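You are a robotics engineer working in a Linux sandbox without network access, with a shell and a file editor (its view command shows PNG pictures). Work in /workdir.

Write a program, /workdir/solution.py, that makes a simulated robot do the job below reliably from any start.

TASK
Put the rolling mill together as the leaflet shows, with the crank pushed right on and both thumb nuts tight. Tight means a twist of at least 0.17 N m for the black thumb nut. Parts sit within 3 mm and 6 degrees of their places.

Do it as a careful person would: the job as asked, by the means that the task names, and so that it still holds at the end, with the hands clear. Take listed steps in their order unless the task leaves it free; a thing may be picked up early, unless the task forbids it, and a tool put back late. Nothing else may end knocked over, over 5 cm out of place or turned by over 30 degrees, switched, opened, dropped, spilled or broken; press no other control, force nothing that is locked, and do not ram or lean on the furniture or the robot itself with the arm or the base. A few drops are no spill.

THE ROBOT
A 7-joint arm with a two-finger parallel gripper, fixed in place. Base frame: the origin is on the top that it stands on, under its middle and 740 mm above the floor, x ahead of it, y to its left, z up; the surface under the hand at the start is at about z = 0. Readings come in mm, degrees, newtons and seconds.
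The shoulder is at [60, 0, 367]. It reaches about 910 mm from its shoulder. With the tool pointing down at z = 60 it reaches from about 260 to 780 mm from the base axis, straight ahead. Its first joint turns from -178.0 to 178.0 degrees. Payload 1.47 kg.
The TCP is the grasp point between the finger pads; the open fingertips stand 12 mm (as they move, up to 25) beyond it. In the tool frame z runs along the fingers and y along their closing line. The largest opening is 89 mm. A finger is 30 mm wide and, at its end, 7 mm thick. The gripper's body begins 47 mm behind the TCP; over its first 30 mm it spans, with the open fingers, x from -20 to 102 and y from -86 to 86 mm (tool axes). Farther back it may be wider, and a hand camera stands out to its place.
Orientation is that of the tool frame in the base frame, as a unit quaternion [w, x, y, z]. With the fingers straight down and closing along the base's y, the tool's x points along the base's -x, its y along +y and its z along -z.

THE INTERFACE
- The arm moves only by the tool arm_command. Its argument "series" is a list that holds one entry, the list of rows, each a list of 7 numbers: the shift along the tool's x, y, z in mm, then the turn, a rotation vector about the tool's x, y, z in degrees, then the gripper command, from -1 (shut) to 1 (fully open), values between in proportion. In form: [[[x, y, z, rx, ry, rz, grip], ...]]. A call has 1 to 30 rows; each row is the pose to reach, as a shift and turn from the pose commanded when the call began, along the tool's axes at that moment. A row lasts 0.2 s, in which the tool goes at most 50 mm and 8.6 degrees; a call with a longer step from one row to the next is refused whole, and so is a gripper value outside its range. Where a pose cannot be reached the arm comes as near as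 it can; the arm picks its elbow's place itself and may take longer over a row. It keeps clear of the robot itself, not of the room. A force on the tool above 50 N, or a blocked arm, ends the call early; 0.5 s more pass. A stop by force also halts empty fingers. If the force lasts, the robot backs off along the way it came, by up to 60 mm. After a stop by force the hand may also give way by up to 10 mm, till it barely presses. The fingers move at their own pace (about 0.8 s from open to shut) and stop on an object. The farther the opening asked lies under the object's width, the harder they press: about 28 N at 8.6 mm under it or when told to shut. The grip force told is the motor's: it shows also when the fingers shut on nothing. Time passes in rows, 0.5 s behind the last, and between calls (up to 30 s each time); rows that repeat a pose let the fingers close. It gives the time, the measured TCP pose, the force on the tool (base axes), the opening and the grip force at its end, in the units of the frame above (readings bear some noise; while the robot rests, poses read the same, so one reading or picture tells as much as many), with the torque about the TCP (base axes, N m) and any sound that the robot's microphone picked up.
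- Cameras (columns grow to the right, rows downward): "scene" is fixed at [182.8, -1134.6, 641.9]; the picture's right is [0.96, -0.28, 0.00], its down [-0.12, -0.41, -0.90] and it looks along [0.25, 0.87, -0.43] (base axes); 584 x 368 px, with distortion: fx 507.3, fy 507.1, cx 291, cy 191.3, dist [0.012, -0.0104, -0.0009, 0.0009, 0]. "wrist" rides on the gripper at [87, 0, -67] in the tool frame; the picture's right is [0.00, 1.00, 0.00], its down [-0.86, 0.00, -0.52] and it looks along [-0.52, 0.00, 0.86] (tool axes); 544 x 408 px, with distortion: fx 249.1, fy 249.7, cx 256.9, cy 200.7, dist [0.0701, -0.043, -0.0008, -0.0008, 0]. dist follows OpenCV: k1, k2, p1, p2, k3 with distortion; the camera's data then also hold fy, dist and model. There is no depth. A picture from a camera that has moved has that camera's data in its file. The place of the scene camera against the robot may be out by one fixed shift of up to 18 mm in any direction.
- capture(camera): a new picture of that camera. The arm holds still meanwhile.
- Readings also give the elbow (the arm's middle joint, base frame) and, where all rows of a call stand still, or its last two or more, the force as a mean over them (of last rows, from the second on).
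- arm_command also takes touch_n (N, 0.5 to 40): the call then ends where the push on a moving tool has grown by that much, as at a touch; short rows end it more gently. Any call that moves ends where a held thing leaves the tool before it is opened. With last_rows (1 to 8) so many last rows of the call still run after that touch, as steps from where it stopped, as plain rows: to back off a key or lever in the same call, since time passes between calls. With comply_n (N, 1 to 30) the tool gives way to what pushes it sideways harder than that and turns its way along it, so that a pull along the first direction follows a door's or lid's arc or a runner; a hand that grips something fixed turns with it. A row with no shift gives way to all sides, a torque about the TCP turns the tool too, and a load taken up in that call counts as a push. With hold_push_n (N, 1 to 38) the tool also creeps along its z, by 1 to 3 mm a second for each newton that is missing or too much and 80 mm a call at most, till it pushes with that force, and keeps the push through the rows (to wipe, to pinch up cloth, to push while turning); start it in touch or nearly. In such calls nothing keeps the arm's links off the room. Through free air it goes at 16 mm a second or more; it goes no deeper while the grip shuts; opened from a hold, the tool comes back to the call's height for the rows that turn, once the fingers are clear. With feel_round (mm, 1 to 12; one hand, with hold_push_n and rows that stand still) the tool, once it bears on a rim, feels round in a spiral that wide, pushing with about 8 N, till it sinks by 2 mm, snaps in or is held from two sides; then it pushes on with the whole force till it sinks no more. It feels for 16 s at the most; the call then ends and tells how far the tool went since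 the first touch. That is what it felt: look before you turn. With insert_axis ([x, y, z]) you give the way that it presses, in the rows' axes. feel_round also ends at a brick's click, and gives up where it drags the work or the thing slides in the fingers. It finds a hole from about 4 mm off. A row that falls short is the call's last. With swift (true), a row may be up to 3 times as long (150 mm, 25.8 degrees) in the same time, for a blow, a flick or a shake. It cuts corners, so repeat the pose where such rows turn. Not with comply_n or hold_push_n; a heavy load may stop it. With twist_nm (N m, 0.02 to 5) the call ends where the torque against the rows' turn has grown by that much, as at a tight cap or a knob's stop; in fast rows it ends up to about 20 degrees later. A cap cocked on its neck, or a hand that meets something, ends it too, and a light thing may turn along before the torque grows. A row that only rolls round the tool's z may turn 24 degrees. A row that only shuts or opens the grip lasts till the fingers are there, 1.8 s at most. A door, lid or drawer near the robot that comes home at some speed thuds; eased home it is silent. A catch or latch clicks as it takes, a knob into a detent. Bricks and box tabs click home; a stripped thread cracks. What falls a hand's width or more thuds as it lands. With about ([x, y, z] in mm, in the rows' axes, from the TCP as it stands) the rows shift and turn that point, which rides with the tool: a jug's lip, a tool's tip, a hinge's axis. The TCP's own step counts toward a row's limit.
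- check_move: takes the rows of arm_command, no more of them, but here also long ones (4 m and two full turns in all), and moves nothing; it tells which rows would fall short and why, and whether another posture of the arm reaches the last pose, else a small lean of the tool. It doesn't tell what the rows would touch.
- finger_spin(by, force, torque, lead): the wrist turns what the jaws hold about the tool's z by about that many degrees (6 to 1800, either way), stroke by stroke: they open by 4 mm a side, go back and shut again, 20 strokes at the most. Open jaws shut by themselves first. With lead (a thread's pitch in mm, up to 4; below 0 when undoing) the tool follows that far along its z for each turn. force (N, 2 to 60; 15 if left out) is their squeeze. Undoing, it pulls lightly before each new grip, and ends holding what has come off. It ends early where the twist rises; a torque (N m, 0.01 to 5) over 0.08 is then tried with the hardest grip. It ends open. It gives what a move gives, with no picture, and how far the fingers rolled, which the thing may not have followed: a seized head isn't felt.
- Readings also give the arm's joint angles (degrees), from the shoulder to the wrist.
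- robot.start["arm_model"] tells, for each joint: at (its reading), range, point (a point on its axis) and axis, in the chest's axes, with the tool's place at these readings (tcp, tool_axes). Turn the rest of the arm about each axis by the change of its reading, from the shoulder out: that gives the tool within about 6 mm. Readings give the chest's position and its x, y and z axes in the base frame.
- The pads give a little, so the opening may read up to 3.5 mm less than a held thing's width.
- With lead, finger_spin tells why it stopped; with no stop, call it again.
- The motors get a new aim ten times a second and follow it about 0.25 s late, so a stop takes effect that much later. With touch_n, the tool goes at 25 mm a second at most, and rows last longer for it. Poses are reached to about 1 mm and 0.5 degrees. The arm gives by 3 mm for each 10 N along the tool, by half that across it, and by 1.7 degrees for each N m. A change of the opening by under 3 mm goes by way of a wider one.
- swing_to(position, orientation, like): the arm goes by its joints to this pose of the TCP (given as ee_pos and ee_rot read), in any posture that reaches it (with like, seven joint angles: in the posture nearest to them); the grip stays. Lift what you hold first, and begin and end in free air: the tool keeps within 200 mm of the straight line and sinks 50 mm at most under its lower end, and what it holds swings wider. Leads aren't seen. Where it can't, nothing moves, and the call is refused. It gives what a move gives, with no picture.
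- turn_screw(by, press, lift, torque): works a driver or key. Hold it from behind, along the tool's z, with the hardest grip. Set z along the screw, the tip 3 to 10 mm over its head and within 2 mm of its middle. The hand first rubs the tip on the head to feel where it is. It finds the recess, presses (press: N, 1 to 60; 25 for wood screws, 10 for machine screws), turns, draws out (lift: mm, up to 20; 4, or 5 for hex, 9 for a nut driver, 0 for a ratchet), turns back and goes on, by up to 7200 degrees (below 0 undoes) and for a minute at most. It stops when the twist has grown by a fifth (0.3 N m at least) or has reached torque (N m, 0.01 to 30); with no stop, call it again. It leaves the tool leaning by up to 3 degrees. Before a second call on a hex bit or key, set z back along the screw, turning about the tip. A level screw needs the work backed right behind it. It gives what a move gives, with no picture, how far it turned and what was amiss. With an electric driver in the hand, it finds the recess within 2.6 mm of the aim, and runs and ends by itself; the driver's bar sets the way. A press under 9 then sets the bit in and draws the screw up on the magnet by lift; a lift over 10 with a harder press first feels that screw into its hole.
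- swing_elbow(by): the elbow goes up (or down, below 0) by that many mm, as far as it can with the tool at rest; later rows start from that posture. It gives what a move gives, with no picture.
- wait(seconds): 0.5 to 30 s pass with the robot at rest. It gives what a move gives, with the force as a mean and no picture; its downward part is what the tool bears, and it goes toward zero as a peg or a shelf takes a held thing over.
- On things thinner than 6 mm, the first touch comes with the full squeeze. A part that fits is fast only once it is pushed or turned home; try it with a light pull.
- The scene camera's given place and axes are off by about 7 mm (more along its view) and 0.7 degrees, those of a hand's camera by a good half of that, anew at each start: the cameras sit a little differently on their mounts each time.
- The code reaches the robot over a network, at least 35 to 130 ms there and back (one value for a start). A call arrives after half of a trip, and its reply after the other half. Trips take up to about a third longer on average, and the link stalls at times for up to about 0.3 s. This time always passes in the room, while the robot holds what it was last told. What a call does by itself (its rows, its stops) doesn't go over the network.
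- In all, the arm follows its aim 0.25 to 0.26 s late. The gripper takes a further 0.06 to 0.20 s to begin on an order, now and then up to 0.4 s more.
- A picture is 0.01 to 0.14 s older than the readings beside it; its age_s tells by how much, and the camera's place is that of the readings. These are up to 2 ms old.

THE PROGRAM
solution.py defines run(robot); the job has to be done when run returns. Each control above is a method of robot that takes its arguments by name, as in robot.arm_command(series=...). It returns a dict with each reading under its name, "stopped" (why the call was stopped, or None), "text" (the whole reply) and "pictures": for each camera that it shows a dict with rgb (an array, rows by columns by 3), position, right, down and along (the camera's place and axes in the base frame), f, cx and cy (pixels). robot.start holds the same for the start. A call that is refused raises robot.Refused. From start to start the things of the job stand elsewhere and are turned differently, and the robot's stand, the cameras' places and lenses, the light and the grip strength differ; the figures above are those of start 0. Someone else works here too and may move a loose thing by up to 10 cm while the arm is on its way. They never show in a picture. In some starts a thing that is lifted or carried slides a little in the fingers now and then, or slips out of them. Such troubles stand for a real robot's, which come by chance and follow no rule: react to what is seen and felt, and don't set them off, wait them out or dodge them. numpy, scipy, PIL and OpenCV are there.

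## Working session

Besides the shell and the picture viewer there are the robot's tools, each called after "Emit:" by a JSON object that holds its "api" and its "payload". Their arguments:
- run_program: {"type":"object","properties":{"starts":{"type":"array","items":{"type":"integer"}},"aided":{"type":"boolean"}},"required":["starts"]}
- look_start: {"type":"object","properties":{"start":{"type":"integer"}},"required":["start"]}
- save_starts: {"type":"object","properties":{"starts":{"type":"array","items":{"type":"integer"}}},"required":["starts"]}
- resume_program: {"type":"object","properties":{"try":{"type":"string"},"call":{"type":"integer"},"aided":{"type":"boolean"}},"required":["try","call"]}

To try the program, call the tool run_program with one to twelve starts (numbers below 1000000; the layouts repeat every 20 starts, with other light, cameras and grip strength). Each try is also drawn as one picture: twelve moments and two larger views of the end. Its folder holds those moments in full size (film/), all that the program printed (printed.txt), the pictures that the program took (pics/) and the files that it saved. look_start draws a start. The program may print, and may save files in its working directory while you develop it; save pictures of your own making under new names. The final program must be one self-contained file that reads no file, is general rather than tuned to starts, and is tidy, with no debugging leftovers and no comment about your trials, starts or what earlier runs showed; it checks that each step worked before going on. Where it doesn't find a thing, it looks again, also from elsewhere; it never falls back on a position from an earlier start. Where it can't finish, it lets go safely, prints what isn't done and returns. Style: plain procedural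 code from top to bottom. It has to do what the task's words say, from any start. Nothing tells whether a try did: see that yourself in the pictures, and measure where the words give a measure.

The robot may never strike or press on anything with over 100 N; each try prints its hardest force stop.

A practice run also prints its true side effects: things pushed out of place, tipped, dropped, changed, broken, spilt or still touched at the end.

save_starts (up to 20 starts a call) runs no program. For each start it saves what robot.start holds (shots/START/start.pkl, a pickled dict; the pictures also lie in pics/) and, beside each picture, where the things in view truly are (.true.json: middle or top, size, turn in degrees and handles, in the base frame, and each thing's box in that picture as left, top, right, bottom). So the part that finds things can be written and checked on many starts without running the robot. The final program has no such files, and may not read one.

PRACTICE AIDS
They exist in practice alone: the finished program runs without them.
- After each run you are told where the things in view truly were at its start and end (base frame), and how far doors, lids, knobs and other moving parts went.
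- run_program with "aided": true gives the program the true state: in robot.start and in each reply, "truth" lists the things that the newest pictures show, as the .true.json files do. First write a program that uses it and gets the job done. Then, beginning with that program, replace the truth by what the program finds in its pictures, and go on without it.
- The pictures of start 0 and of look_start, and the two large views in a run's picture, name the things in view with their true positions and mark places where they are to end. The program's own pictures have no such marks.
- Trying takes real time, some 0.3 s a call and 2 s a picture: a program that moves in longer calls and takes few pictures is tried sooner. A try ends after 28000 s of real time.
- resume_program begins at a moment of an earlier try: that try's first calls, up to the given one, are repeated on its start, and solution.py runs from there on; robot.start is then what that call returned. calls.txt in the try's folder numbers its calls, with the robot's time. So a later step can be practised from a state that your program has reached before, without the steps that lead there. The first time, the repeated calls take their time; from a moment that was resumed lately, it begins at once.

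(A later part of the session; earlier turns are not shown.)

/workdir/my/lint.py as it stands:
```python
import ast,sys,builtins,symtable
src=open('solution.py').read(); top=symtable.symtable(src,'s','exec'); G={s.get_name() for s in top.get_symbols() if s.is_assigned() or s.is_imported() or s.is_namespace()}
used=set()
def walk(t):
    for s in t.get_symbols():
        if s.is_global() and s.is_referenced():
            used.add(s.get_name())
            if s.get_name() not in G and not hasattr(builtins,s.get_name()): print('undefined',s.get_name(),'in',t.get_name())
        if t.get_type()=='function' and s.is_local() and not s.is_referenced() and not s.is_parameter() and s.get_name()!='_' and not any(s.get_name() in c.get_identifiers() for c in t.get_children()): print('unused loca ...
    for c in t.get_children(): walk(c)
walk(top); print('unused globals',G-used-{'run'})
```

```bash
cd /workdir && cat my/build.sh && wc -l src/* && ls runs | tail -20
```

```text
[ctx3 07:10] planner: batch sifting, self-collision filter in make_choice, release up to 20 deg short of a rest (short_of). MC nearly all OK.
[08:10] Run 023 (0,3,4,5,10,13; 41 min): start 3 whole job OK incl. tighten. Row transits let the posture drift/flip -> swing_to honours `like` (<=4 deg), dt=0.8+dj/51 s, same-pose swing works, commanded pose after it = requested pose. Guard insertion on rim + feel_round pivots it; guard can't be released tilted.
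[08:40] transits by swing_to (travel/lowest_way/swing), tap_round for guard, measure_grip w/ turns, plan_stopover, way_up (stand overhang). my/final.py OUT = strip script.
#!/bin/bash
# usage: build.sh piece...   (concatenates into solution.py)
cd /workdir; cat "$@" > solution.py; python3 -m py_compile solution.py && wc -l solution.py
   63 src/a_head.py
  120 src/b_solid.py
  109 src/c_parts.py
  227 src/d_find.py
  200 src/d_match.py
   78 src/d_sight.py
  245 src/e_arm.py
   54 src/f_look.py
  155 src/g_plan.py
  252 src/h_work.py
  410 src/i_job.py
 1913 total
019_start11
020_start11
021_start11
022_start1
022_start2
022_start7
022_start8
023_start0
023_start10
023_start13
023_start3
023_start4
023_start5
024_start3
025_start20
025_start25
025_start30
025_start36
025_start38
025_start39
```

```bash
cd /workdir && my/build.sh $(cat my/pieces) my/devhooks.py && python3 my/lint.py; ls my/nospin my/resume.txt 2>&1; cat src/i_job.py
```

```text
1990 solution.py
unused local a rod
unused local pitch cog
unused local tooth cog
unused local k cog
unused local z cog
unused local b bearing_solids
unused local spots white_of
unused local line nearest_edges
unused local around best_views
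unused local margin floors_for
unused local here floors_for
unused local views find_trays
unused local k paint_spots
unused local taken find_parts
unused local points room
unused local axes room
unused local grip follow
unused local row choose_grasp
unused local pads measure_grip
unused local model resting_poses
unused local attempt tighten
unused globals {'time'}
ls: cannot access 'my/nospin': No such file or directory
ls: cannot access 'my/resume.txt': No such file or directory


# --------------------------------------------------------------- the steps

def make_step(kind, x, y, z, mouth):
    """A part's seat in the frame's axes, the way that leads clear of it, and how far out on that way it first meets its guide."""
    rise = 162 - z - MODELS[kind]["corners"][:, 2].min()
    way = [X * 36, X * 36 + Z * rise / 2, X * 36 + Z * rise] if kind == "crank" else [Z * rise * share for share in (0.25, 0.5, 1)]
    return dict(kind=kind, place=shift(x, y, z), way=way, mouth=mouth)


NUT_TRAVEL = 6
STEPS = [make_step("bearing", -40, 0, 50, 76), make_step("bearing", 40, 0, 50, 76), make_step("long roller", 0, 0, 66, 28),
         make_step("bearing", -40, 0, 81, 45), make_step("bearing", 40, 0, 81, 45), make_step("grooved roller", 0, 0, 97, 28),
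         make_step("pressure block", -40, 0, 112, 14), make_step("pressure block", 40, 0, 112, 14),
         make_step("guard", -62.9, 0, 12.2, 7), make_step("plate", 0, 0, 126, 22.4),
         make_step("nut", 40, 40, 136 + NUT_TRAVEL, 6.4), make_step("nut", -40, -40, 136 + NUT_TRAVEL, 6.4),
         make_step("gear", -40, 0, 136, 13.5), make_step("gear", 40, 0, 136, 13.5), make_step("handle", 0, 0, 136, 13.5),
         make_step("crank", 63.8, 0, 66, 28)]


def seat_of(step):
    return known("frame")["pose"] @ step["place"]


def way_of(step):
    return [known("frame")["pose"][:3, :3] @ shifted for shifted in step["way"]]


def seats(step, others, choice=None):
    return holds_at(step["kind"], like_poses(step["kind"], seat_of(step)), way_of(step), others, choice)


def sits(part, step, leeway=1):
    kind, pose, seat = part["kind"], part["pose"], seat_of(step)
    if kind in ROUND:
        angle = angle_between(pose[:3, :3] @ ROUND[kind], seat[:3, :3] @ ROUND[kind])
    else:
        angle = min(differ(pose, like)[1] for like in like_poses(kind, seat))
    log(f"  sits {(inverse(seat) @ pose)[:3, 3].round(1)} {angle:.1f}") if differ(pose, seat)[0] < 30 else 0  #dev
    return differ(pose, seat)[0] < 2.7 * leeway and angle < 5.5 * leeway


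def move_mill(change):
    for thing in things:
        if thing.get("seated"):
            thing["pose"] = change @ thing["pose"]


def sight_mill(picture, kind="frame"):
    """Follow the mill's small shifts by one of its big parts."""
    anchor = known(kind)
    screens = screens_for(anchor)
    pose = refine(kind, anchor["pose"], [picture], ON_TABLE, (4, 2.5, 1.5, 1), screens, most=600)
    merit = agreement(kind, pose, [picture], screens, 0.15)
    log(f"  {kind} merit {merit:.2f} moved {(inverse(anchor['pose']) @ pose)[:2, 3].round(1)} {yaw_of(inverse(anchor['pose']) @ pose):.1f}")  #dev
    if merit < 0.33 or differ(pose, anchor["pose"])[0] > 6:
        known("frame")["sure"] = False
        raise Trouble("the mill isn't where it was")
    if differ(pose, anchor["pose"])[0] < 3.5:
        pose = refine(kind, anchor["pose"], [picture], np.array([0.3, 0.3, 0, 0, 0, 0.2]), (3, 2, 1.5, 1), screens, most=600)
        log(f"   firm {(inverse(anchor['pose']) @ pose)[:2, 3].round(1)} {yaw_of(inverse(anchor['pose']) @ pose):.1f}")  #dev
    move_mill(pose @ inverse(anchor["pose"]))


def find_mill_again():
    frame = known("frame")
    views = views_of(centre_of(frame), 3, 340, 100)
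    found = find_frame(views)
    starts = [frame["pose"]] + ([] if found is None else [found, found @ turn(Z * 180)])
    poses = [refine("frame", start, views, ON_TABLE, (5, 3, 2, 1.5, 1), most=600) for start in starts]
    merits = [agreement("frame", pose, views) - differ(pose, frame["pose"])[1] / 1500 for pose in poses]
    log("  mill again", np.round(merits, 2), [np.round(differ(pose, frame["pose"]), 1) for pose in poses])  #dev
    if max(merits) < 0.2:
        raise Trouble("the mill isn't to be seen")
    move_mill(poses[np.argmax(merits)] @ inverse(frame["pose"]))
    frame["sure"] = True


def locate(step):
    """A loose part for a step, with its pose well known; None if there is none to be found."""
    kind, arcs, leads = step["kind"], ARCS * 2, []
    for _ in range(30):
        loose = [thing for thing in things if thing["kind"] == kind and not thing.get("seated")]
        part = max(loose, key=lambda part: (bool(part.get("handled")), part["sure"], part["merit"]), default=None)
        if part and part["sure"]:
            return part
        if part:
            if not examine(part) and part["merit"] > 0.45:
                hunt(kind, centre_of(part))
        elif leads:
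            things.append(leads.pop(0))
        elif arcs:
            leads = leads_for(kind, sweep(*arcs.pop(0)))
            log("  leads", kind, [(round(float(t["merit"]), 2), centre_of(t).round().tolist(), round(angle_between(t["pose"][:3, 2], Z))) for t in leads])  #dev


def short_of(kind, rest, pose):
    """Attitudes from which a part that now lies in a pose settles into a rest: that one, and some on the way there."""
    up = min((like[2, :3] for like in like_poses(kind, pose)), key=lambda up: angle_between(up, rest[2, :3]) - up[0])
    return [rest @ turn(unit(np.cross(up, rest[2, :3])) * angle) for angle in (0, 10, 20)[:1 if kind in TOP_HEAVY else 3]]


def way_up(part):
    """The shifts that take a loose part clear of its place: straight up, or out from under the robot's stand."""
    lifted = np.array([shift(z=height) @ part["pose"] for height in (30, 60, 90)])
    if distances(MODELS[part["kind"]], lifted, MODELS["stand"], np.eye(4)).min() > 12:
        return LIFT
    out = 45 * unit((centre_of(part) - MODELS["stand"]["middle"]) * (1, 1, 0))
    return [Z * 20, Z * 21 + out, Z * 60 + out]


def plan_stopover(part, lying, attitude, goals, dearest=np.inf):
    """A plan to lay a part on a free spot so that a second grasp takes it on to one of the goals; or None."""
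    aside = set_downs(part, resting_poses(part, [attitude]))
    for _ in range(12):
        second = choose_grasp(aside, goals)
        if not second or second[0]["cost"] > dearest:
            break
        first = choose_grasp(lying, set_downs(part, like_poses(part["kind"], second[0]["pose"]), lying["choice"]))
        if first:
            return part, first[0], [first[1]["pose"]]
        aside["costs"][:, second[0]["column"]] = aside["guesses"][:, second[0]["column"]] = np.inf


def plan_aside(part, lift):
    """A plan that takes a part to a free spot, as upright as may be, or such that it can be set upright next; or None."""
    kind, pose = part["kind"], part["pose"]
    lying, rough = holds_at(kind, like_poses(kind, pose), lift, besides(part)), holds_at(kind, [pose], lift, besides(part), rough_grasps(part))
    better = [set_downs(part, resting_poses(part, short_of(kind, rest, pose))) for rest in MODELS[kind]["rests"] if rest[2, 2] > pose[2, 2] + 0.3]
    for goals in better:
        holds = choose_grasp(lying, goals)
        if holds:
            return part, holds[0], [holds[1]["pose"]]
    for table in (lying, rough):
        plan = next(filter(None, (plan_stopover(part, table, pose, goals) for goals in better)), None)
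        holds = plan or choose_grasp(table, set_downs(part, resting_poses(part, [pose]), table["choice"]))
        if holds:
            return plan or (part, holds[0], [holds[1]["pose"]])


def plan_move(part, step):
    """What to pick up, by which hold, and where to put it down if no one grasp takes the part to its seat."""
    kind, others, lift = part["kind"], besides(part), way_up(part)
    if distances(MODELS[kind], part["pose"][None], MODELS["frame"], known("frame")["pose"])[0] < 6 and centre_of(part)[2] > 30:
        lift = way_of(step) if differ(part["pose"], seat_of(step))[0] < step["mouth"] else [Z * 20, Z * 50, Z * (185 - centre_of(part)[2])]
    lying, seated = holds_at(kind, like_poses(kind, part["pose"]), lift, others), seats(step, others)
    direct = choose_grasp(lying, seated)
    cost = direct[0]["cost"] if direct else np.inf
    plan = cost > 7 and plan_stopover(part, lying, np.eye(4), seated, cost - 3)
    plan = plan or ((part, direct[0], []) if direct else plan_aside(part, lift))
    neighbours = [t for t in others if t["kind"] in WANTED and not t.get("seated") and differ(t["pose"], part["pose"])[0] < 130]
    for neighbour in sorted(neighbours, key=lambda t: differ(t["pose"], part["pose"])[0]):
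        plan = plan or plan_aside(neighbour, way_up(neighbour))
    if not plan:
        save("stuck")  #dev
        part["sure"] = False
        doubts.append(dict(part))
        raise Trouble("no way to grasp it")
    return plan


def tap_round(goal, mouth):
    """Set a part down lightly at one spot after the other round its aim, till it sinks in. How far short of the goal it ends."""
    for k in range(32):
        x, y = np.sqrt(k) * 0.5 * np.cos(2.4 * k), np.sqrt(k) * 0.3 * np.sin(2.4 * k)
        aim = shift(*known("frame")["pose"][:3, :2] @ (x, y)) @ goal
        through([shift(z=max(0, mouth + 4 - (now["aim"] - aim)[2, 3])) @ now["aim"], shift(z=mouth + 4) @ aim], 20)
        short = feel_toward(aim, Z, [mouth, 0], 3, 10)
        log(f"  tap {x:.1f} {y:.1f} {short:.1f}")  #dev
        if short < mouth - 3.5:
            break
    return short


def set_in(step, goal):
    """Take the held part by feel along its guide. How far short of the goal it ends."""
    outward = unit(way_of(step)[0])
    corner = [shift(*way_of(step)[0]) @ goal] * (step["kind"] == "crank")
    now["retreat"] = [*corner, now["aim"]]
    through([*corner, shift(*outward * (step["mouth"] + 4)) @ goal], 20)
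    if step["kind"] == "guard":
        return tap_round(goal, step["mouth"])
    base = now["force"]  #dev
    short = feel_toward(goal, outward, [step["mouth"], 0], 8, 10)
    log(f"  insert off {(inverse(seat_of(step)) @ (now['tool'] - goal))[:3, 3].round(1)} {bool(now['stopped'])} force {((now['force'] - base) @ seat_of(step)[:3, :3]).round(1)} gap {now['gap']}")  #dev
    for _ in range(3):
        if short > 2:
            follow([now["aim"]] * 2, hold_push_n=12, feel_round=3, insert_axis=(-outward @ now["aim"][:3, :3]).tolist())
            short = (now["tool"] - goal)[:3, 3] @ outward
            log("  feel:", now["stopped"], (inverse(seat_of(step)) @ (now['tool'] - goal))[:3, 3].round(1), ((now['force'] - base) @ seat_of(step)[:3, :3]).round(1), now["text"].count("heard") and now["text"].split("heard")[1])  #dev
            note("feel", snap())  #dev
    return short


def check_seat(part, step, felt_home):
    """Look whether a part that was let go sits; where it was felt to, a rougher agreement will do."""
    kind, seat, picture, screens = part["kind"], part["pose"], snap(), screens_for(part)
    note("after", picture)  #dev
    play = np.r_[1 + 4 * (step["way"][0] != 0), 3, 3, 3]
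    pose = refine(kind, seat, [picture], play, screens=screens, axes=seat_of(step)[:3, :3])
    merit = agreement(kind, pose, [picture], screens, 0.2)
    log(f"  after merit {merit:.2f} {felt_home}")  #dev
    part["sure"] = merit > (0.4 if felt_home else 0.55) and sits(dict(part, pose=pose), step)
    if not part["sure"]:
        found = examine(part) or hunt(kind, centre_of(part))
        if felt_home and (not found or sits(found, step, 2)):
            things[:] = besides(found) + [dict(part, sure=True)]


def insert(step, hold):
    """Bring the held part over its seat, set it in, and look whether it sits."""
    part, like = now["held"], inverse(seat_of(step)) @ hold["pose"]
    travel(shift(*hold["way"][-1]) @ hold["pose"] @ inverse(part["grip"]), hold["clear_posture"])
    picture = snap()
    note("hover", picture)  #dev
    if not measure_grip(picture):
        part["tries"] = np.inf
        raise Trouble("it doesn't sit in the fingers as it did")
    sight_mill(picture, "plate" if step["kind"] in ("gear", "handle") else "frame")
    part["tries"] += 1
    short = set_in(step, seat_of(step) @ like @ inverse(part["grip"]))
    if short > min(5, step["mouth"] - 3) or short < -7:
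        raise Trouble("it won't go in")
    thuds = now["thuds"]
    let_go(hold)
    part["pose"] = seat_of(step) @ like
    check_seat(part, step, -4 < short < 2 and thuds == now["thuds"])


def get_clear(step):
    """After a trouble: draw back, and look for what was dropped or moved."""
    part, place = now["held"], now["tool"][:3, 3]
    if part and abs(now["gap"] - part["gap"]) > 4:
        now["held"] = None
        set_fingers(0)
        part.update(gap=now["gap"], width=max(part["width"], round(now["gap"])), tries=np.inf)
        now["held"] = part if now["gap"] > 3 else None
    draw_back()
    if not known("frame")["sure"]:
        find_mill_again()
    if part and not now["held"]:
        hunt(step["kind"], place, [seat_of(step)])


def fit(step):
    """Get a part onto its seat, with new attempts where something goes wrong."""
    for _ in range(30):
        try:
            get_clear(step)
            if now["held"]:
                holds = now["held"]["tries"] < 2 and choose_grasp(seats(step, things, present_grasp()))
                if holds:
                    insert(step, holds[0])
                else:
                    put_down()
                continue
            part = locate(step)
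            if not part:
                break
            if sits(part, step):
                part["seated"] = True
                return part
            part, hold, aside = plan_move(part, step)
            log(f" {part['kind']} {'ROUGH ' * hold['rough']}aside={bool(aside)} cost {hold['cost']:.1f} lean {angle_between((hold['pose'] @ inverse(hold['grip']))[:3, 2], -Z):.0f} call {now['robot'].calls} t={now['clock']:.0f}")  #dev
            if not part["sure"]:
                examine(part)
                continue
            pick(part, hold)
            if aside:
                put_down(aside)
        except (Trouble, now["robot"].Refused) as trouble:
            print(f"{step['kind']}: {trouble}")
    raise Trouble(f"the {step['kind']} couldn't be fitted")


def spin_nut(tool, loosen):
    """Come down round a nut and turn it till the twist is well over what is asked. True if it got there."""
    now["retreat"] = [now["aim"]]
    straight(tool @ shift(z=-20), pace=22)
    if feel_toward(tool, Z, [], 6, 0) > 2.5:
        raise Trouble("the fingers met something")
    for by in [-240] * loosen + [1800] * 3:
        reply = reading(now["robot"].finger_spin(by=by, force=15, torque=0.26 if by > 0 else 0.4, lead=float(np.sign(by))))
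        now.update(aim=now["tool"], opening=now["gap"])
        log("  spin", reply["clock"], (inverse(tool) @ now['tool'])[:3, 3].round(1), reply["fingers rolled"], reply["strokes"], reply["stopped"], now["text"].count("heard") and now["text"].split("heard")[1])  #dev
        if now["stopped"] and by > 0:
            break
    tight = "torque asked for" in (now["stopped"] or "")
    set_fingers(max(now["gap"], 36))
    now["retreat"] = [now["aim"] @ shift(z=-back) for back in (10, 22, 40, STAND_OFF)]
    draw_back()
    return tight


def tighten(nut, step):
    """Screw down a nut that has been set on its stud, and see that it bears on the plate."""
    spin, tight = one_grasp(shift(z=10.5) @ turn(X * 180) @ shift(z=4.5 - fingertip(25)), 25), False
    for attempt in range(5):
        try:
            get_clear(step)
            holds = choose_grasp(holds_at("nut", like_poses("nut", nut["pose"]), LIFT[:1], besides(nut), spin))
            if not holds:
                break
            tool = holds[0]["pose"] @ inverse(holds[0]["grip"])
            travel(tool @ shift(z=-STAND_OFF), holds[0]["back_posture"], holds[0]["opening"])
            picture, screens, before = snap(), screens_for(nut), nut["pose"]
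            note("nut", picture)  #dev
            sight_mill(picture)
            poses = [refine("nut", shift(z=-down) @ seat_of(step), [picture], np.r_[0, 0, 9, 0, 0, 0], screens=screens) for down in (0, 3, 6)]
            nut["pose"] = max(poses, key=lambda pose: agreement("nut", pose, [picture], screens))
            rise = (nut["pose"] - seat_of(step))[2, 3] + NUT_TRAVEL
            log(f"  nut rise {rise:.1f} merit {agreement('nut', nut['pose'], [picture], screens):.2f} tight {tight}")  #dev
            if tight and rise < 2.5:
                return
            tight = spin_nut(shift(*(nut["pose"] - before)[:3, 3]) @ tool, loosen=tight)
        except (Trouble, now["robot"].Refused) as trouble:
            print(f"nut: {trouble}")
    raise Trouble("a nut couldn't be tightened")


def take_stock(pictures):
    """Find the loose parts: first those that are plainly seen, then the rest between them."""
    for plainly in (True, False):
        for part in find_parts(pictures, list(filter(lacking, WANTED)), centre_of(known("frame")), 560):
            kind, pose = part["kind"], part["pose"]
            part["sure"] = part["merit"] > 0.52 and rested(kind, pose) is not None and (pose[2, 2] > 0.9 or "roller" in kind)
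            if lacking(kind) and (part["sure"] if plainly else part["merit"] > 0.33):
                things.append(part)


def survey():
    """Find the frame, the easel, the trays and the parts, and the camera's true seat on the hand."""
    del things[1:]
    straight(shift(z=max(0, 370 - now["aim"][2, 3])) @ now["aim"])
    pose = upright_tool(-35, 250, 350, 0)
    travel(pose, posture_at(pose))
    pictures = [snap()]
    now["white"] = white_of(pictures)
    for arc in ARCS:
        pictures += sweep(*arc)
        pose = find_frame(pictures)
        if pose is not None:
            break
    else:
        raise Trouble("the frame isn't to be found")
    frame = dict(kind="frame", pose=pose, seated=True, sure=True)
    frame["pose"] = refine("frame", pose, best_views(pictures, centre_of(frame), 8), ON_TABLE, (4, 3, 2, 1.5), calibrate=True)
    things.append(frame)
    things.append(find_easel(pictures))
    pictures += views_of(centre_of(frame), 4, 260, 85)
    views = best_views(pictures, centre_of(frame), 10)
    pose = max([frame["pose"], frame["pose"] @ turn(Z * 180)], key=lambda pose: agreement("frame", pose, views))
    frame["pose"] = refine("frame", pose, views, ON_TABLE, (4, 3, 2, 1.5, 1, 1), calibrate=True, most=600)
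    log(f"frame {frame['pose'][:2, 3].round(1)} {yaw_of(frame['pose']):.1f} merit {agreement('frame', frame['pose'], views):.2f} easel {things[2]['merit']:.2f} mount {now['mount'][:3, 3].round(1)} {turn_of(now['mount']).round(2)} white {now['white'].round(2)}")  #dev
    if agreement("frame", frame["pose"], views) < 0.3:
        raise Trouble("the frame isn't clearly seen")
    places = list(plain_oblongs(pictures, 276, 250, 2))
    for place in sorted(places, key=lambda place: differ(place, now["tool"])[0]):
        pictures += views_of(place[:3, 3], 2, 330, 100)
    things.extend(find_trays(pictures, places))
    pickle.dump(dict(pictures=slim(pictures), things=slim(things), mount=now["mount"], white=now["white"]), open("survey.pkl", "wb"))  #dev
    take_stock(pictures)
    log("found", " ".join(f"{t['kind'][:4]} {t['merit']:.2f}{'' if t.get('sure', 1) else '?'}" for t in things[2:]))  #dev


def withdraw():
    """Put down what is still held, and raise the hand clear of everything."""
    if now["held"] and now["gap"] < 3:
        now["held"] = None
    draw_back()
    if now["held"]:
        put_down()
    pose = upright_tool(azimuth_of(now["tool"][:3, 3]), 400, 360, 0)
    travel(pose, posture_at(pose), FULL_OPENING)


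def insist(action):
    """Carry an action out, in up to three goes. True if it got done."""
    for _ in range(3):
        try:
            action()
            return True
        except (Trouble, now["robot"].Refused) as trouble:
            print(trouble)
    return False


def run(robot):
    first = dev_begin(robot)  #dev
    if first is None:  #dev
        first = 0 if insist(survey) else None  #dev
    left = STEPS[first:] if first is not None else list(STEPS)  #dev
    #final begin(robot)
    #final left = list(STEPS)
    try:
        if first is None:  #dev
        #final if not insist(survey):
            raise Trouble("the table couldn't be made out")
        while left:
            save(16 - len(left))  #dev
            part = fit(left[0])
            if part["kind"] == "nut" and os.path.exists("/workdir/my/nospin"): left.pop(0); continue  #dev
            if part["kind"] == "nut":
                tighten(part, left[0])
            left.pop(0)
    except Trouble as trouble:
        print(f"Not done: {', '.join(step['kind'] for step in left)} ({trouble})")
    insist(withdraw)
    save("end")  #dev
```

```bash
cd /workdir && cat src/h_work.py
```

```text
# ---------------------------------------------------------------- handling

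LIFT = [Z * 20, Z * 60]
TOP_HEAVY = ("guard", "crank")


def besides(part):
    return [thing for thing in things if thing is not part]


def screens_for(part):
    held = [dict(kind=now["held"]["kind"], pose=now["tool"] @ now["held"]["grip"])] if now["held"] else []
    return [t for t in besides(part) if t["kind"] != "roller tray" or "roller" in part["kind"]] + held


def feel_toward(goal, outward, marks, force, beyond=5):
    """Move along a line to just beyond the goal, slowly at the marked distances from it, till the tool
    meets something. How far short of the goal it ends."""
    places, place = [], (now["aim"] - goal)[:3, 3] @ outward
    while place > -beyond:
        ahead = [mark + 2.5 for mark in marks if mark - 3 < place] or [place]
        place = max(place - 45, min(place - 1.7, max(ahead)), -beyond)
        places.append(shift(*outward * place) @ goal)
    free = follow(places, touch_n=force)
    short = (now["tool"] - goal)[:3, 3] @ outward
    if not free:
        now["aim"] = shift(*outward * short) @ goal
    return short


def set_fingers(opening):
    follow([now["aim"]], opening)


def rested(kind, pose):
    """The pose put flat on what lies under it, if it nearly is; else None."""
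    model = MODELS[kind]
    middle = carry(pose, model["middle"])
    for rest in model["rests"]:
        up = pose[:3, :3] @ rest[2, :3]
        if kind in ROUND:
            along, rise = pose[:3, :3] @ ROUND[kind], rest[2, :3] @ ROUND[kind]
            up = rise * along + np.sqrt(max(0, 1 - rise ** 2)) * unit(Z - along[2] * along)
        flat = shift(*middle) @ turn(unit(np.cross(up, Z)) * angle_between(up, Z)) @ shift(*-middle) @ pose
        drops = floors_for(kind, middle) - carry(flat, model["corners"])[:, 2].min()
        flat = shift(z=min(drops, key=abs)) @ flat
        if np.abs(carry(flat, model["corners"]) - carry(pose, model["corners"]))[:, 2].max() < 2.4 and up[2] > 0:
            return flat


def adopt(kind, place, views, reach, closely, hints):
    """Take the likeliest part of a kind that the views show near a place into the known things, with any others plainly seen there."""
    found = find_parts(views, [other for other in WANTED if other == kind or lacking(other)], place, reach, closely, hints)
    log("  look", closely, kind, place.round(), [(t["kind"][:4] * (t["kind"] != kind), round(float(t["merit"]), 2), centre_of(t).round().tolist(), round(angle_between(t["pose"][:3, 2], Z))) for t in found[:3]])  #dev
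    part = max((t for t in found if t["kind"] == kind and t["merit"] > 0.35), default=None,
               key=lambda part: part["merit"] - np.linalg.norm((centre_of(part) - place)[:2]) / 700)
    things.extend(t for t in found if t is part or t["merit"] > 0.6 and np.linalg.norm((centre_of(t) - centre_of(known("frame")))[:2]) > 90)
    return part


def examine(part):
    """Look from two sides at where a part was thought to be, and put what is found there in its stead."""
    kind, place = part["kind"], centre_of(part)
    part["looks"] = part.get("looks", 0) + 1
    if part["looks"] > 3:
        things[:] = besides(part)
    views = views_of(place, 2, 150 + 1.2 * MODELS[kind]["radius"], 70)
    things[:] = besides(part)
    note("examine", views[0]); note("examine2", views[1])  #dev
    new = adopt(kind, place, views, 120, 3, [part["pose"]])
    if new:
        new.update(handled=part.get("handled"), examined=True, sure=np.linalg.norm(centre_of(new) - place) < (45 if new["merit"] > 0.5 else 15))
    else:
        doubts.append(dict(part))
    return new


def hunt(kind, place, hints=()):
    """Look from all sides round a place for a part that was dropped or moved there."""
    place = np.r_[place[:2], 25]
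    views = views_of(place, 4, 290, 85)
    for view in views: note("hunt", view)  #dev
    part = adopt(kind, place, views, 240, 6, hints)
    if part:
        part["handled"] = True
    return part


def confirm(part, picture):
    """Sharpen a part's pose with a new picture from near by."""
    kind, screens = part["kind"], screens_for(part)
    flat = rested(kind, part["pose"])
    pose = refine(kind, part["pose"] if flat is None else flat, [picture], ON_TABLE, (5, 3, 2, 1.5, 1), screens)
    distance = differ(pose, part["pose"])[0]
    if flat is None:
        pose = refine(kind, pose, [picture] + part["views"], LOOSE, (2, 1.5, 1, 1), screens)
    merit = agreement(kind, pose, [picture], screens, 0.4)
    log(f"  confirm flat={flat is not None} merit {merit:.2f} moved {distance:.1f} {np.round(differ(pose, part['pose']), 1)} tilt {angle_between(pose[:3, 2], Z):.0f}")  #dev
    if merit < max(0.3, (0.42 if part.get("examined") else 0.47) - mistrust(part)) or distance > 5:
        if merit > 0.2:
            doubts.append(dict(part))
        raise Trouble("it doesn't lie as it seemed to")
    part["pose"] = pose


def fit_in_hand(picture, pose, play):
    """How well, and in which pose, the held part fits a picture."""
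    MODELS["fingers"] = make_model(finger_solids(now["gap"] + 1)[::2], spacing=9)
    kind, tool = now["held"]["kind"], now["tool"]
    views, screens = [dict(picture, free=np.ones_like(picture["free"]))], [dict(kind="fingers", pose=tool)]
    pose = refine(kind, pose, views, np.array(play), (4, 2.5, 1.5, 1, 1), screens, axes=tool[:3, :3], most=400)
    return agreement(kind, pose, views, screens, 0.3), pose


def measure_grip(picture):
    """Read from a picture how the part sits between the fingers, where it may have slid down or turned. True if that is clear."""
    part, pads = now["held"], now["tool"] @ shift(z=fingertip(now["gap"]) - 8)
    before = now["tool"] @ part["grip"]
    fits = [fit_in_hand(picture, shift(z=-drop) @ before, (0.15, 1, 0, 0, 0.2, 0)) for drop in range(11 if part["tries"] < np.inf else 25)]
    drop = np.argmax([merit - 0.05 * (k > 0) for k, (merit, _) in enumerate(fits)])
    merit, pose = fits[drop]
    log(f"  grip {merit:.2f} drop {drop}", np.round([f[0] for f in fits], 2) if drop else "", "SLID" * int(drop > 0))  #dev
    turns = [pads @ turn(Y * angle * a) @ inverse(pads) for angle in (4, 11, 20, 30, 42, 55, 70) for a in BOTH]
    better, turned = max((fit_in_hand(picture, change @ before, (3, 1, 3, 0, 8, 0)) for change in turns), key=lambda fit: fit[0])
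    if better > merit + 0.12 and differ(turned, pose)[1] > 2.5:
        log(f"  TURNED {better:.2f} {differ(turned, pose)[1]:.0f}")  #dev
        part.update(grip=inverse(now["tool"]) @ turned, tries=np.inf)
        raise Trouble("it has turned in the fingers")
    part["grip"] = inverse(now["tool"]) @ pose
    return merit > min(0.4, 0.8 * part["merit"])


def reach_for(part, hold):
    """Bring the open fingers round a part, after a last look at it. The tool's pose for the grasp."""
    like = inverse(part["pose"]) @ hold["pose"]
    travel(hold["pose"] @ inverse(hold["grip"]) @ shift(z=-STAND_OFF), hold["back_posture"], hold["opening"])
    part["sure"], now["retreat"] = False, [now["aim"]]
    picture = snap()
    note("before", picture)  #dev
    confirm(part, picture)
    tool = part["pose"] @ like @ inverse(hold["grip"])
    straight(tool @ shift(z=-24), pace=22)
    if feel_toward(tool, -tool[:3, 2], [], 6, 0) > 3:
        balk(tool, "the fingers met something")
    return tool


def pick(part, hold):
    """Grasp a part and lift it clear."""
    tool = reach_for(part, hold)
    set_fingers(0)
    log(f"  grasp off {(inverse(tool) @ now['tool'])[:3, 3].round(1)} gap {now['gap']} of {hold['width']} force {now['force']}")  #dev
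    if now["gap"] < 4 or not hold["rough"] and not -4.5 < now["gap"] - hold["width"] < 2.5:
        set_fingers(hold["opening"])
        doubts.append(dict(part))
        balk(tool, "the grasp missed")
    picture = snap()
    miss = (inverse(now["tool"]) @ tool)[:3, 3]
    things[:] = besides(part)
    part.update(grip=shift(miss[0], 0, miss[2]) @ hold["grip"], gap=now["gap"], width=hold["width"], handled=True, views=[],
                tries=np.inf if hold["rough"] else 0)
    now.update(held=part, retreat=[shift(*step) @ tool for step in hold["way"]])
    note("closed", picture)  #dev
    merit, pose = fit_in_hand(picture, now["tool"] @ part["grip"], (1, 1.5, 0, 0, 0.3, 0))
    log(f"  closed {merit:.2f} {((carry(pose, MODELS[part['kind']]['middle']) - carry(now['tool'] @ part['grip'], MODELS[part['kind']]['middle'])) @ now['tool'][:3, :3]).round(1)} {differ(pose, now['tool'] @ part['grip'])[1]:.1f}")  #dev
    part.update(grip=inverse(now["tool"]) @ pose, merit=merit)
    draw_back()


def draw_back():
    """Leave a tight place by the way that was noted on coming in."""
    through(now["retreat"], 20)
    now["retreat"] = []


def let_go(hold):
    """Open the fingers and draw them back."""
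    part = now["held"]
    part["pose"] = now["tool"] @ part["grip"]
    things.append(part)
    now.update(held=None, retreat=[now["aim"] @ shift(z=-back) for back in (10, 22, 40, STAND_OFF)])
    set_fingers(hold["opening"])
    draw_back()


def present_grasp():
    return one_grasp(inverse(now["held"]["grip"]), now["held"]["width"])


def put_down(poses=()):
    """Set the held part down in one of the poses, or else wherever it can rest."""
    part = now["held"]
    rests = MODELS[part["kind"]]["rests"] + [now["tool"] @ part["grip"]]
    holds = poses and choose_grasp(set_downs(part, poses, present_grasp()))
    holds = holds or choose_grasp(set_downs(part, resting_poses(part, rests), present_grasp()))
    if not holds:
        raise Trouble("no place to put it down")
    travel(shift(*LIFT[-1]) @ holds[0]["pose"] @ inverse(part["grip"]), holds[0]["clear_posture"])
    picture = snap()
    note("aside", picture)  #dev
    if not measure_grip(picture):
        part["tries"] = np.inf
    tool, now["retreat"] = holds[0]["pose"] @ inverse(part["grip"]), [now["aim"]]
    straight(shift(z=25) @ tool, pace=25)
    short = feel_toward(tool, Z, [10, 5, 0], 4, 8)
    log(f"  put down short {short:.1f} {bool(now['stopped'])} force {now['force']} tilt {angle_between(holds[0]['pose'][:3, 2], Z):.0f}")  #dev
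    let_go(holds[0])
    flat = rested(part["kind"], part["pose"])
    part.update(sure=flat is not None and flat[2, 2] > 0.99 and part["tries"] == 0 and part["kind"] not in TOP_HEAVY, merit=1, examined=False)


def free_spots(part, count):
    """Level places on the table or a tray, in easy reach and far from all other things."""
    trays = [t for t in things if "tray" in t["kind"]]
    outline_points = np.vstack([carry(t["pose"], MODELS[t["kind"]]["corners"]) for t in trays + [known("frame")]])
    hull = ConvexHull(outline_points[:, :2]).equations
    spots = np.array([upright_tool(azimuth, radius, 4, 0)[:3, 3] for azimuth in range(-90, 91, 3) for radius in range(300, 601, 20)])
    on_tray = np.max([inside(t, spots) for t in trays], 0) > 0
    rim = np.min([np.abs((np.abs(carry(inverse(t["pose"]), spots)[:, :2]) - MODELS[t["kind"]]["half"][:2]).max(1)) for t in trays], 0)
    rim = np.where(on_tray, rim, np.minimum(rim, -(spots[:, :2] @ hull[:, :2].T + hull[:, 2]).max(1)))
    clear = np.full(len(spots), 130.0)
    for thing in besides(part):
        skin = carry(thing["pose"], MODELS[thing["kind"]]["skin"])
        skin = skin[skin[:, 2] > 9]
        if len(skin):
            clear = np.minimum(clear, np.where(inside(thing, spots + 10 * Z) > 0, 0, KDTree(skin[:, :2]).query(spots[:, :2])[0]))
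    merits = np.minimum(clear, rim - MODELS[part["kind"]]["half"][:2].max() + 95) - np.abs(np.linalg.norm((spots - now["shoulder"])[:, :2], axis=1) - 430) / 5
    merits[rim < 25] = -np.inf
    chosen = []
    for _ in range(count):
        best = merits.argmax()
        chosen.append(np.r_[spots[best, :2], 8 * on_tray[best]])
        merits[np.linalg.norm(spots - spots[best], axis=1) < 70] = -np.inf
    return chosen



def resting_poses(part, attitudes):
    """Poses of a part on free spots, in each of the attitudes and turned every way."""
    model = MODELS[part["kind"]]
    return [shift(*spot) @ turn(Z * yaw) @ shift(*-carry(rest, model["middle"])[:2], -carry(rest, model["corners"])[:, 2].min()) @ rest
            for spot in free_spots(part, 2) for rest in attitudes for yaw in range(0, 360, 30)]


def set_downs(part, poses, choice=None):
    """The table of grasps for setting a part down in one of the poses; upright is liked best."""
    table = holds_at(part["kind"], poses, LIFT, besides(part), choice, fall=0 if part["kind"] in TOP_HEAVY else 12)
    for name in ("costs", "guesses"):
        table[name] += [angle_between(pose[:3, 2], Z) / 3 for pose in poses]
    return table
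```

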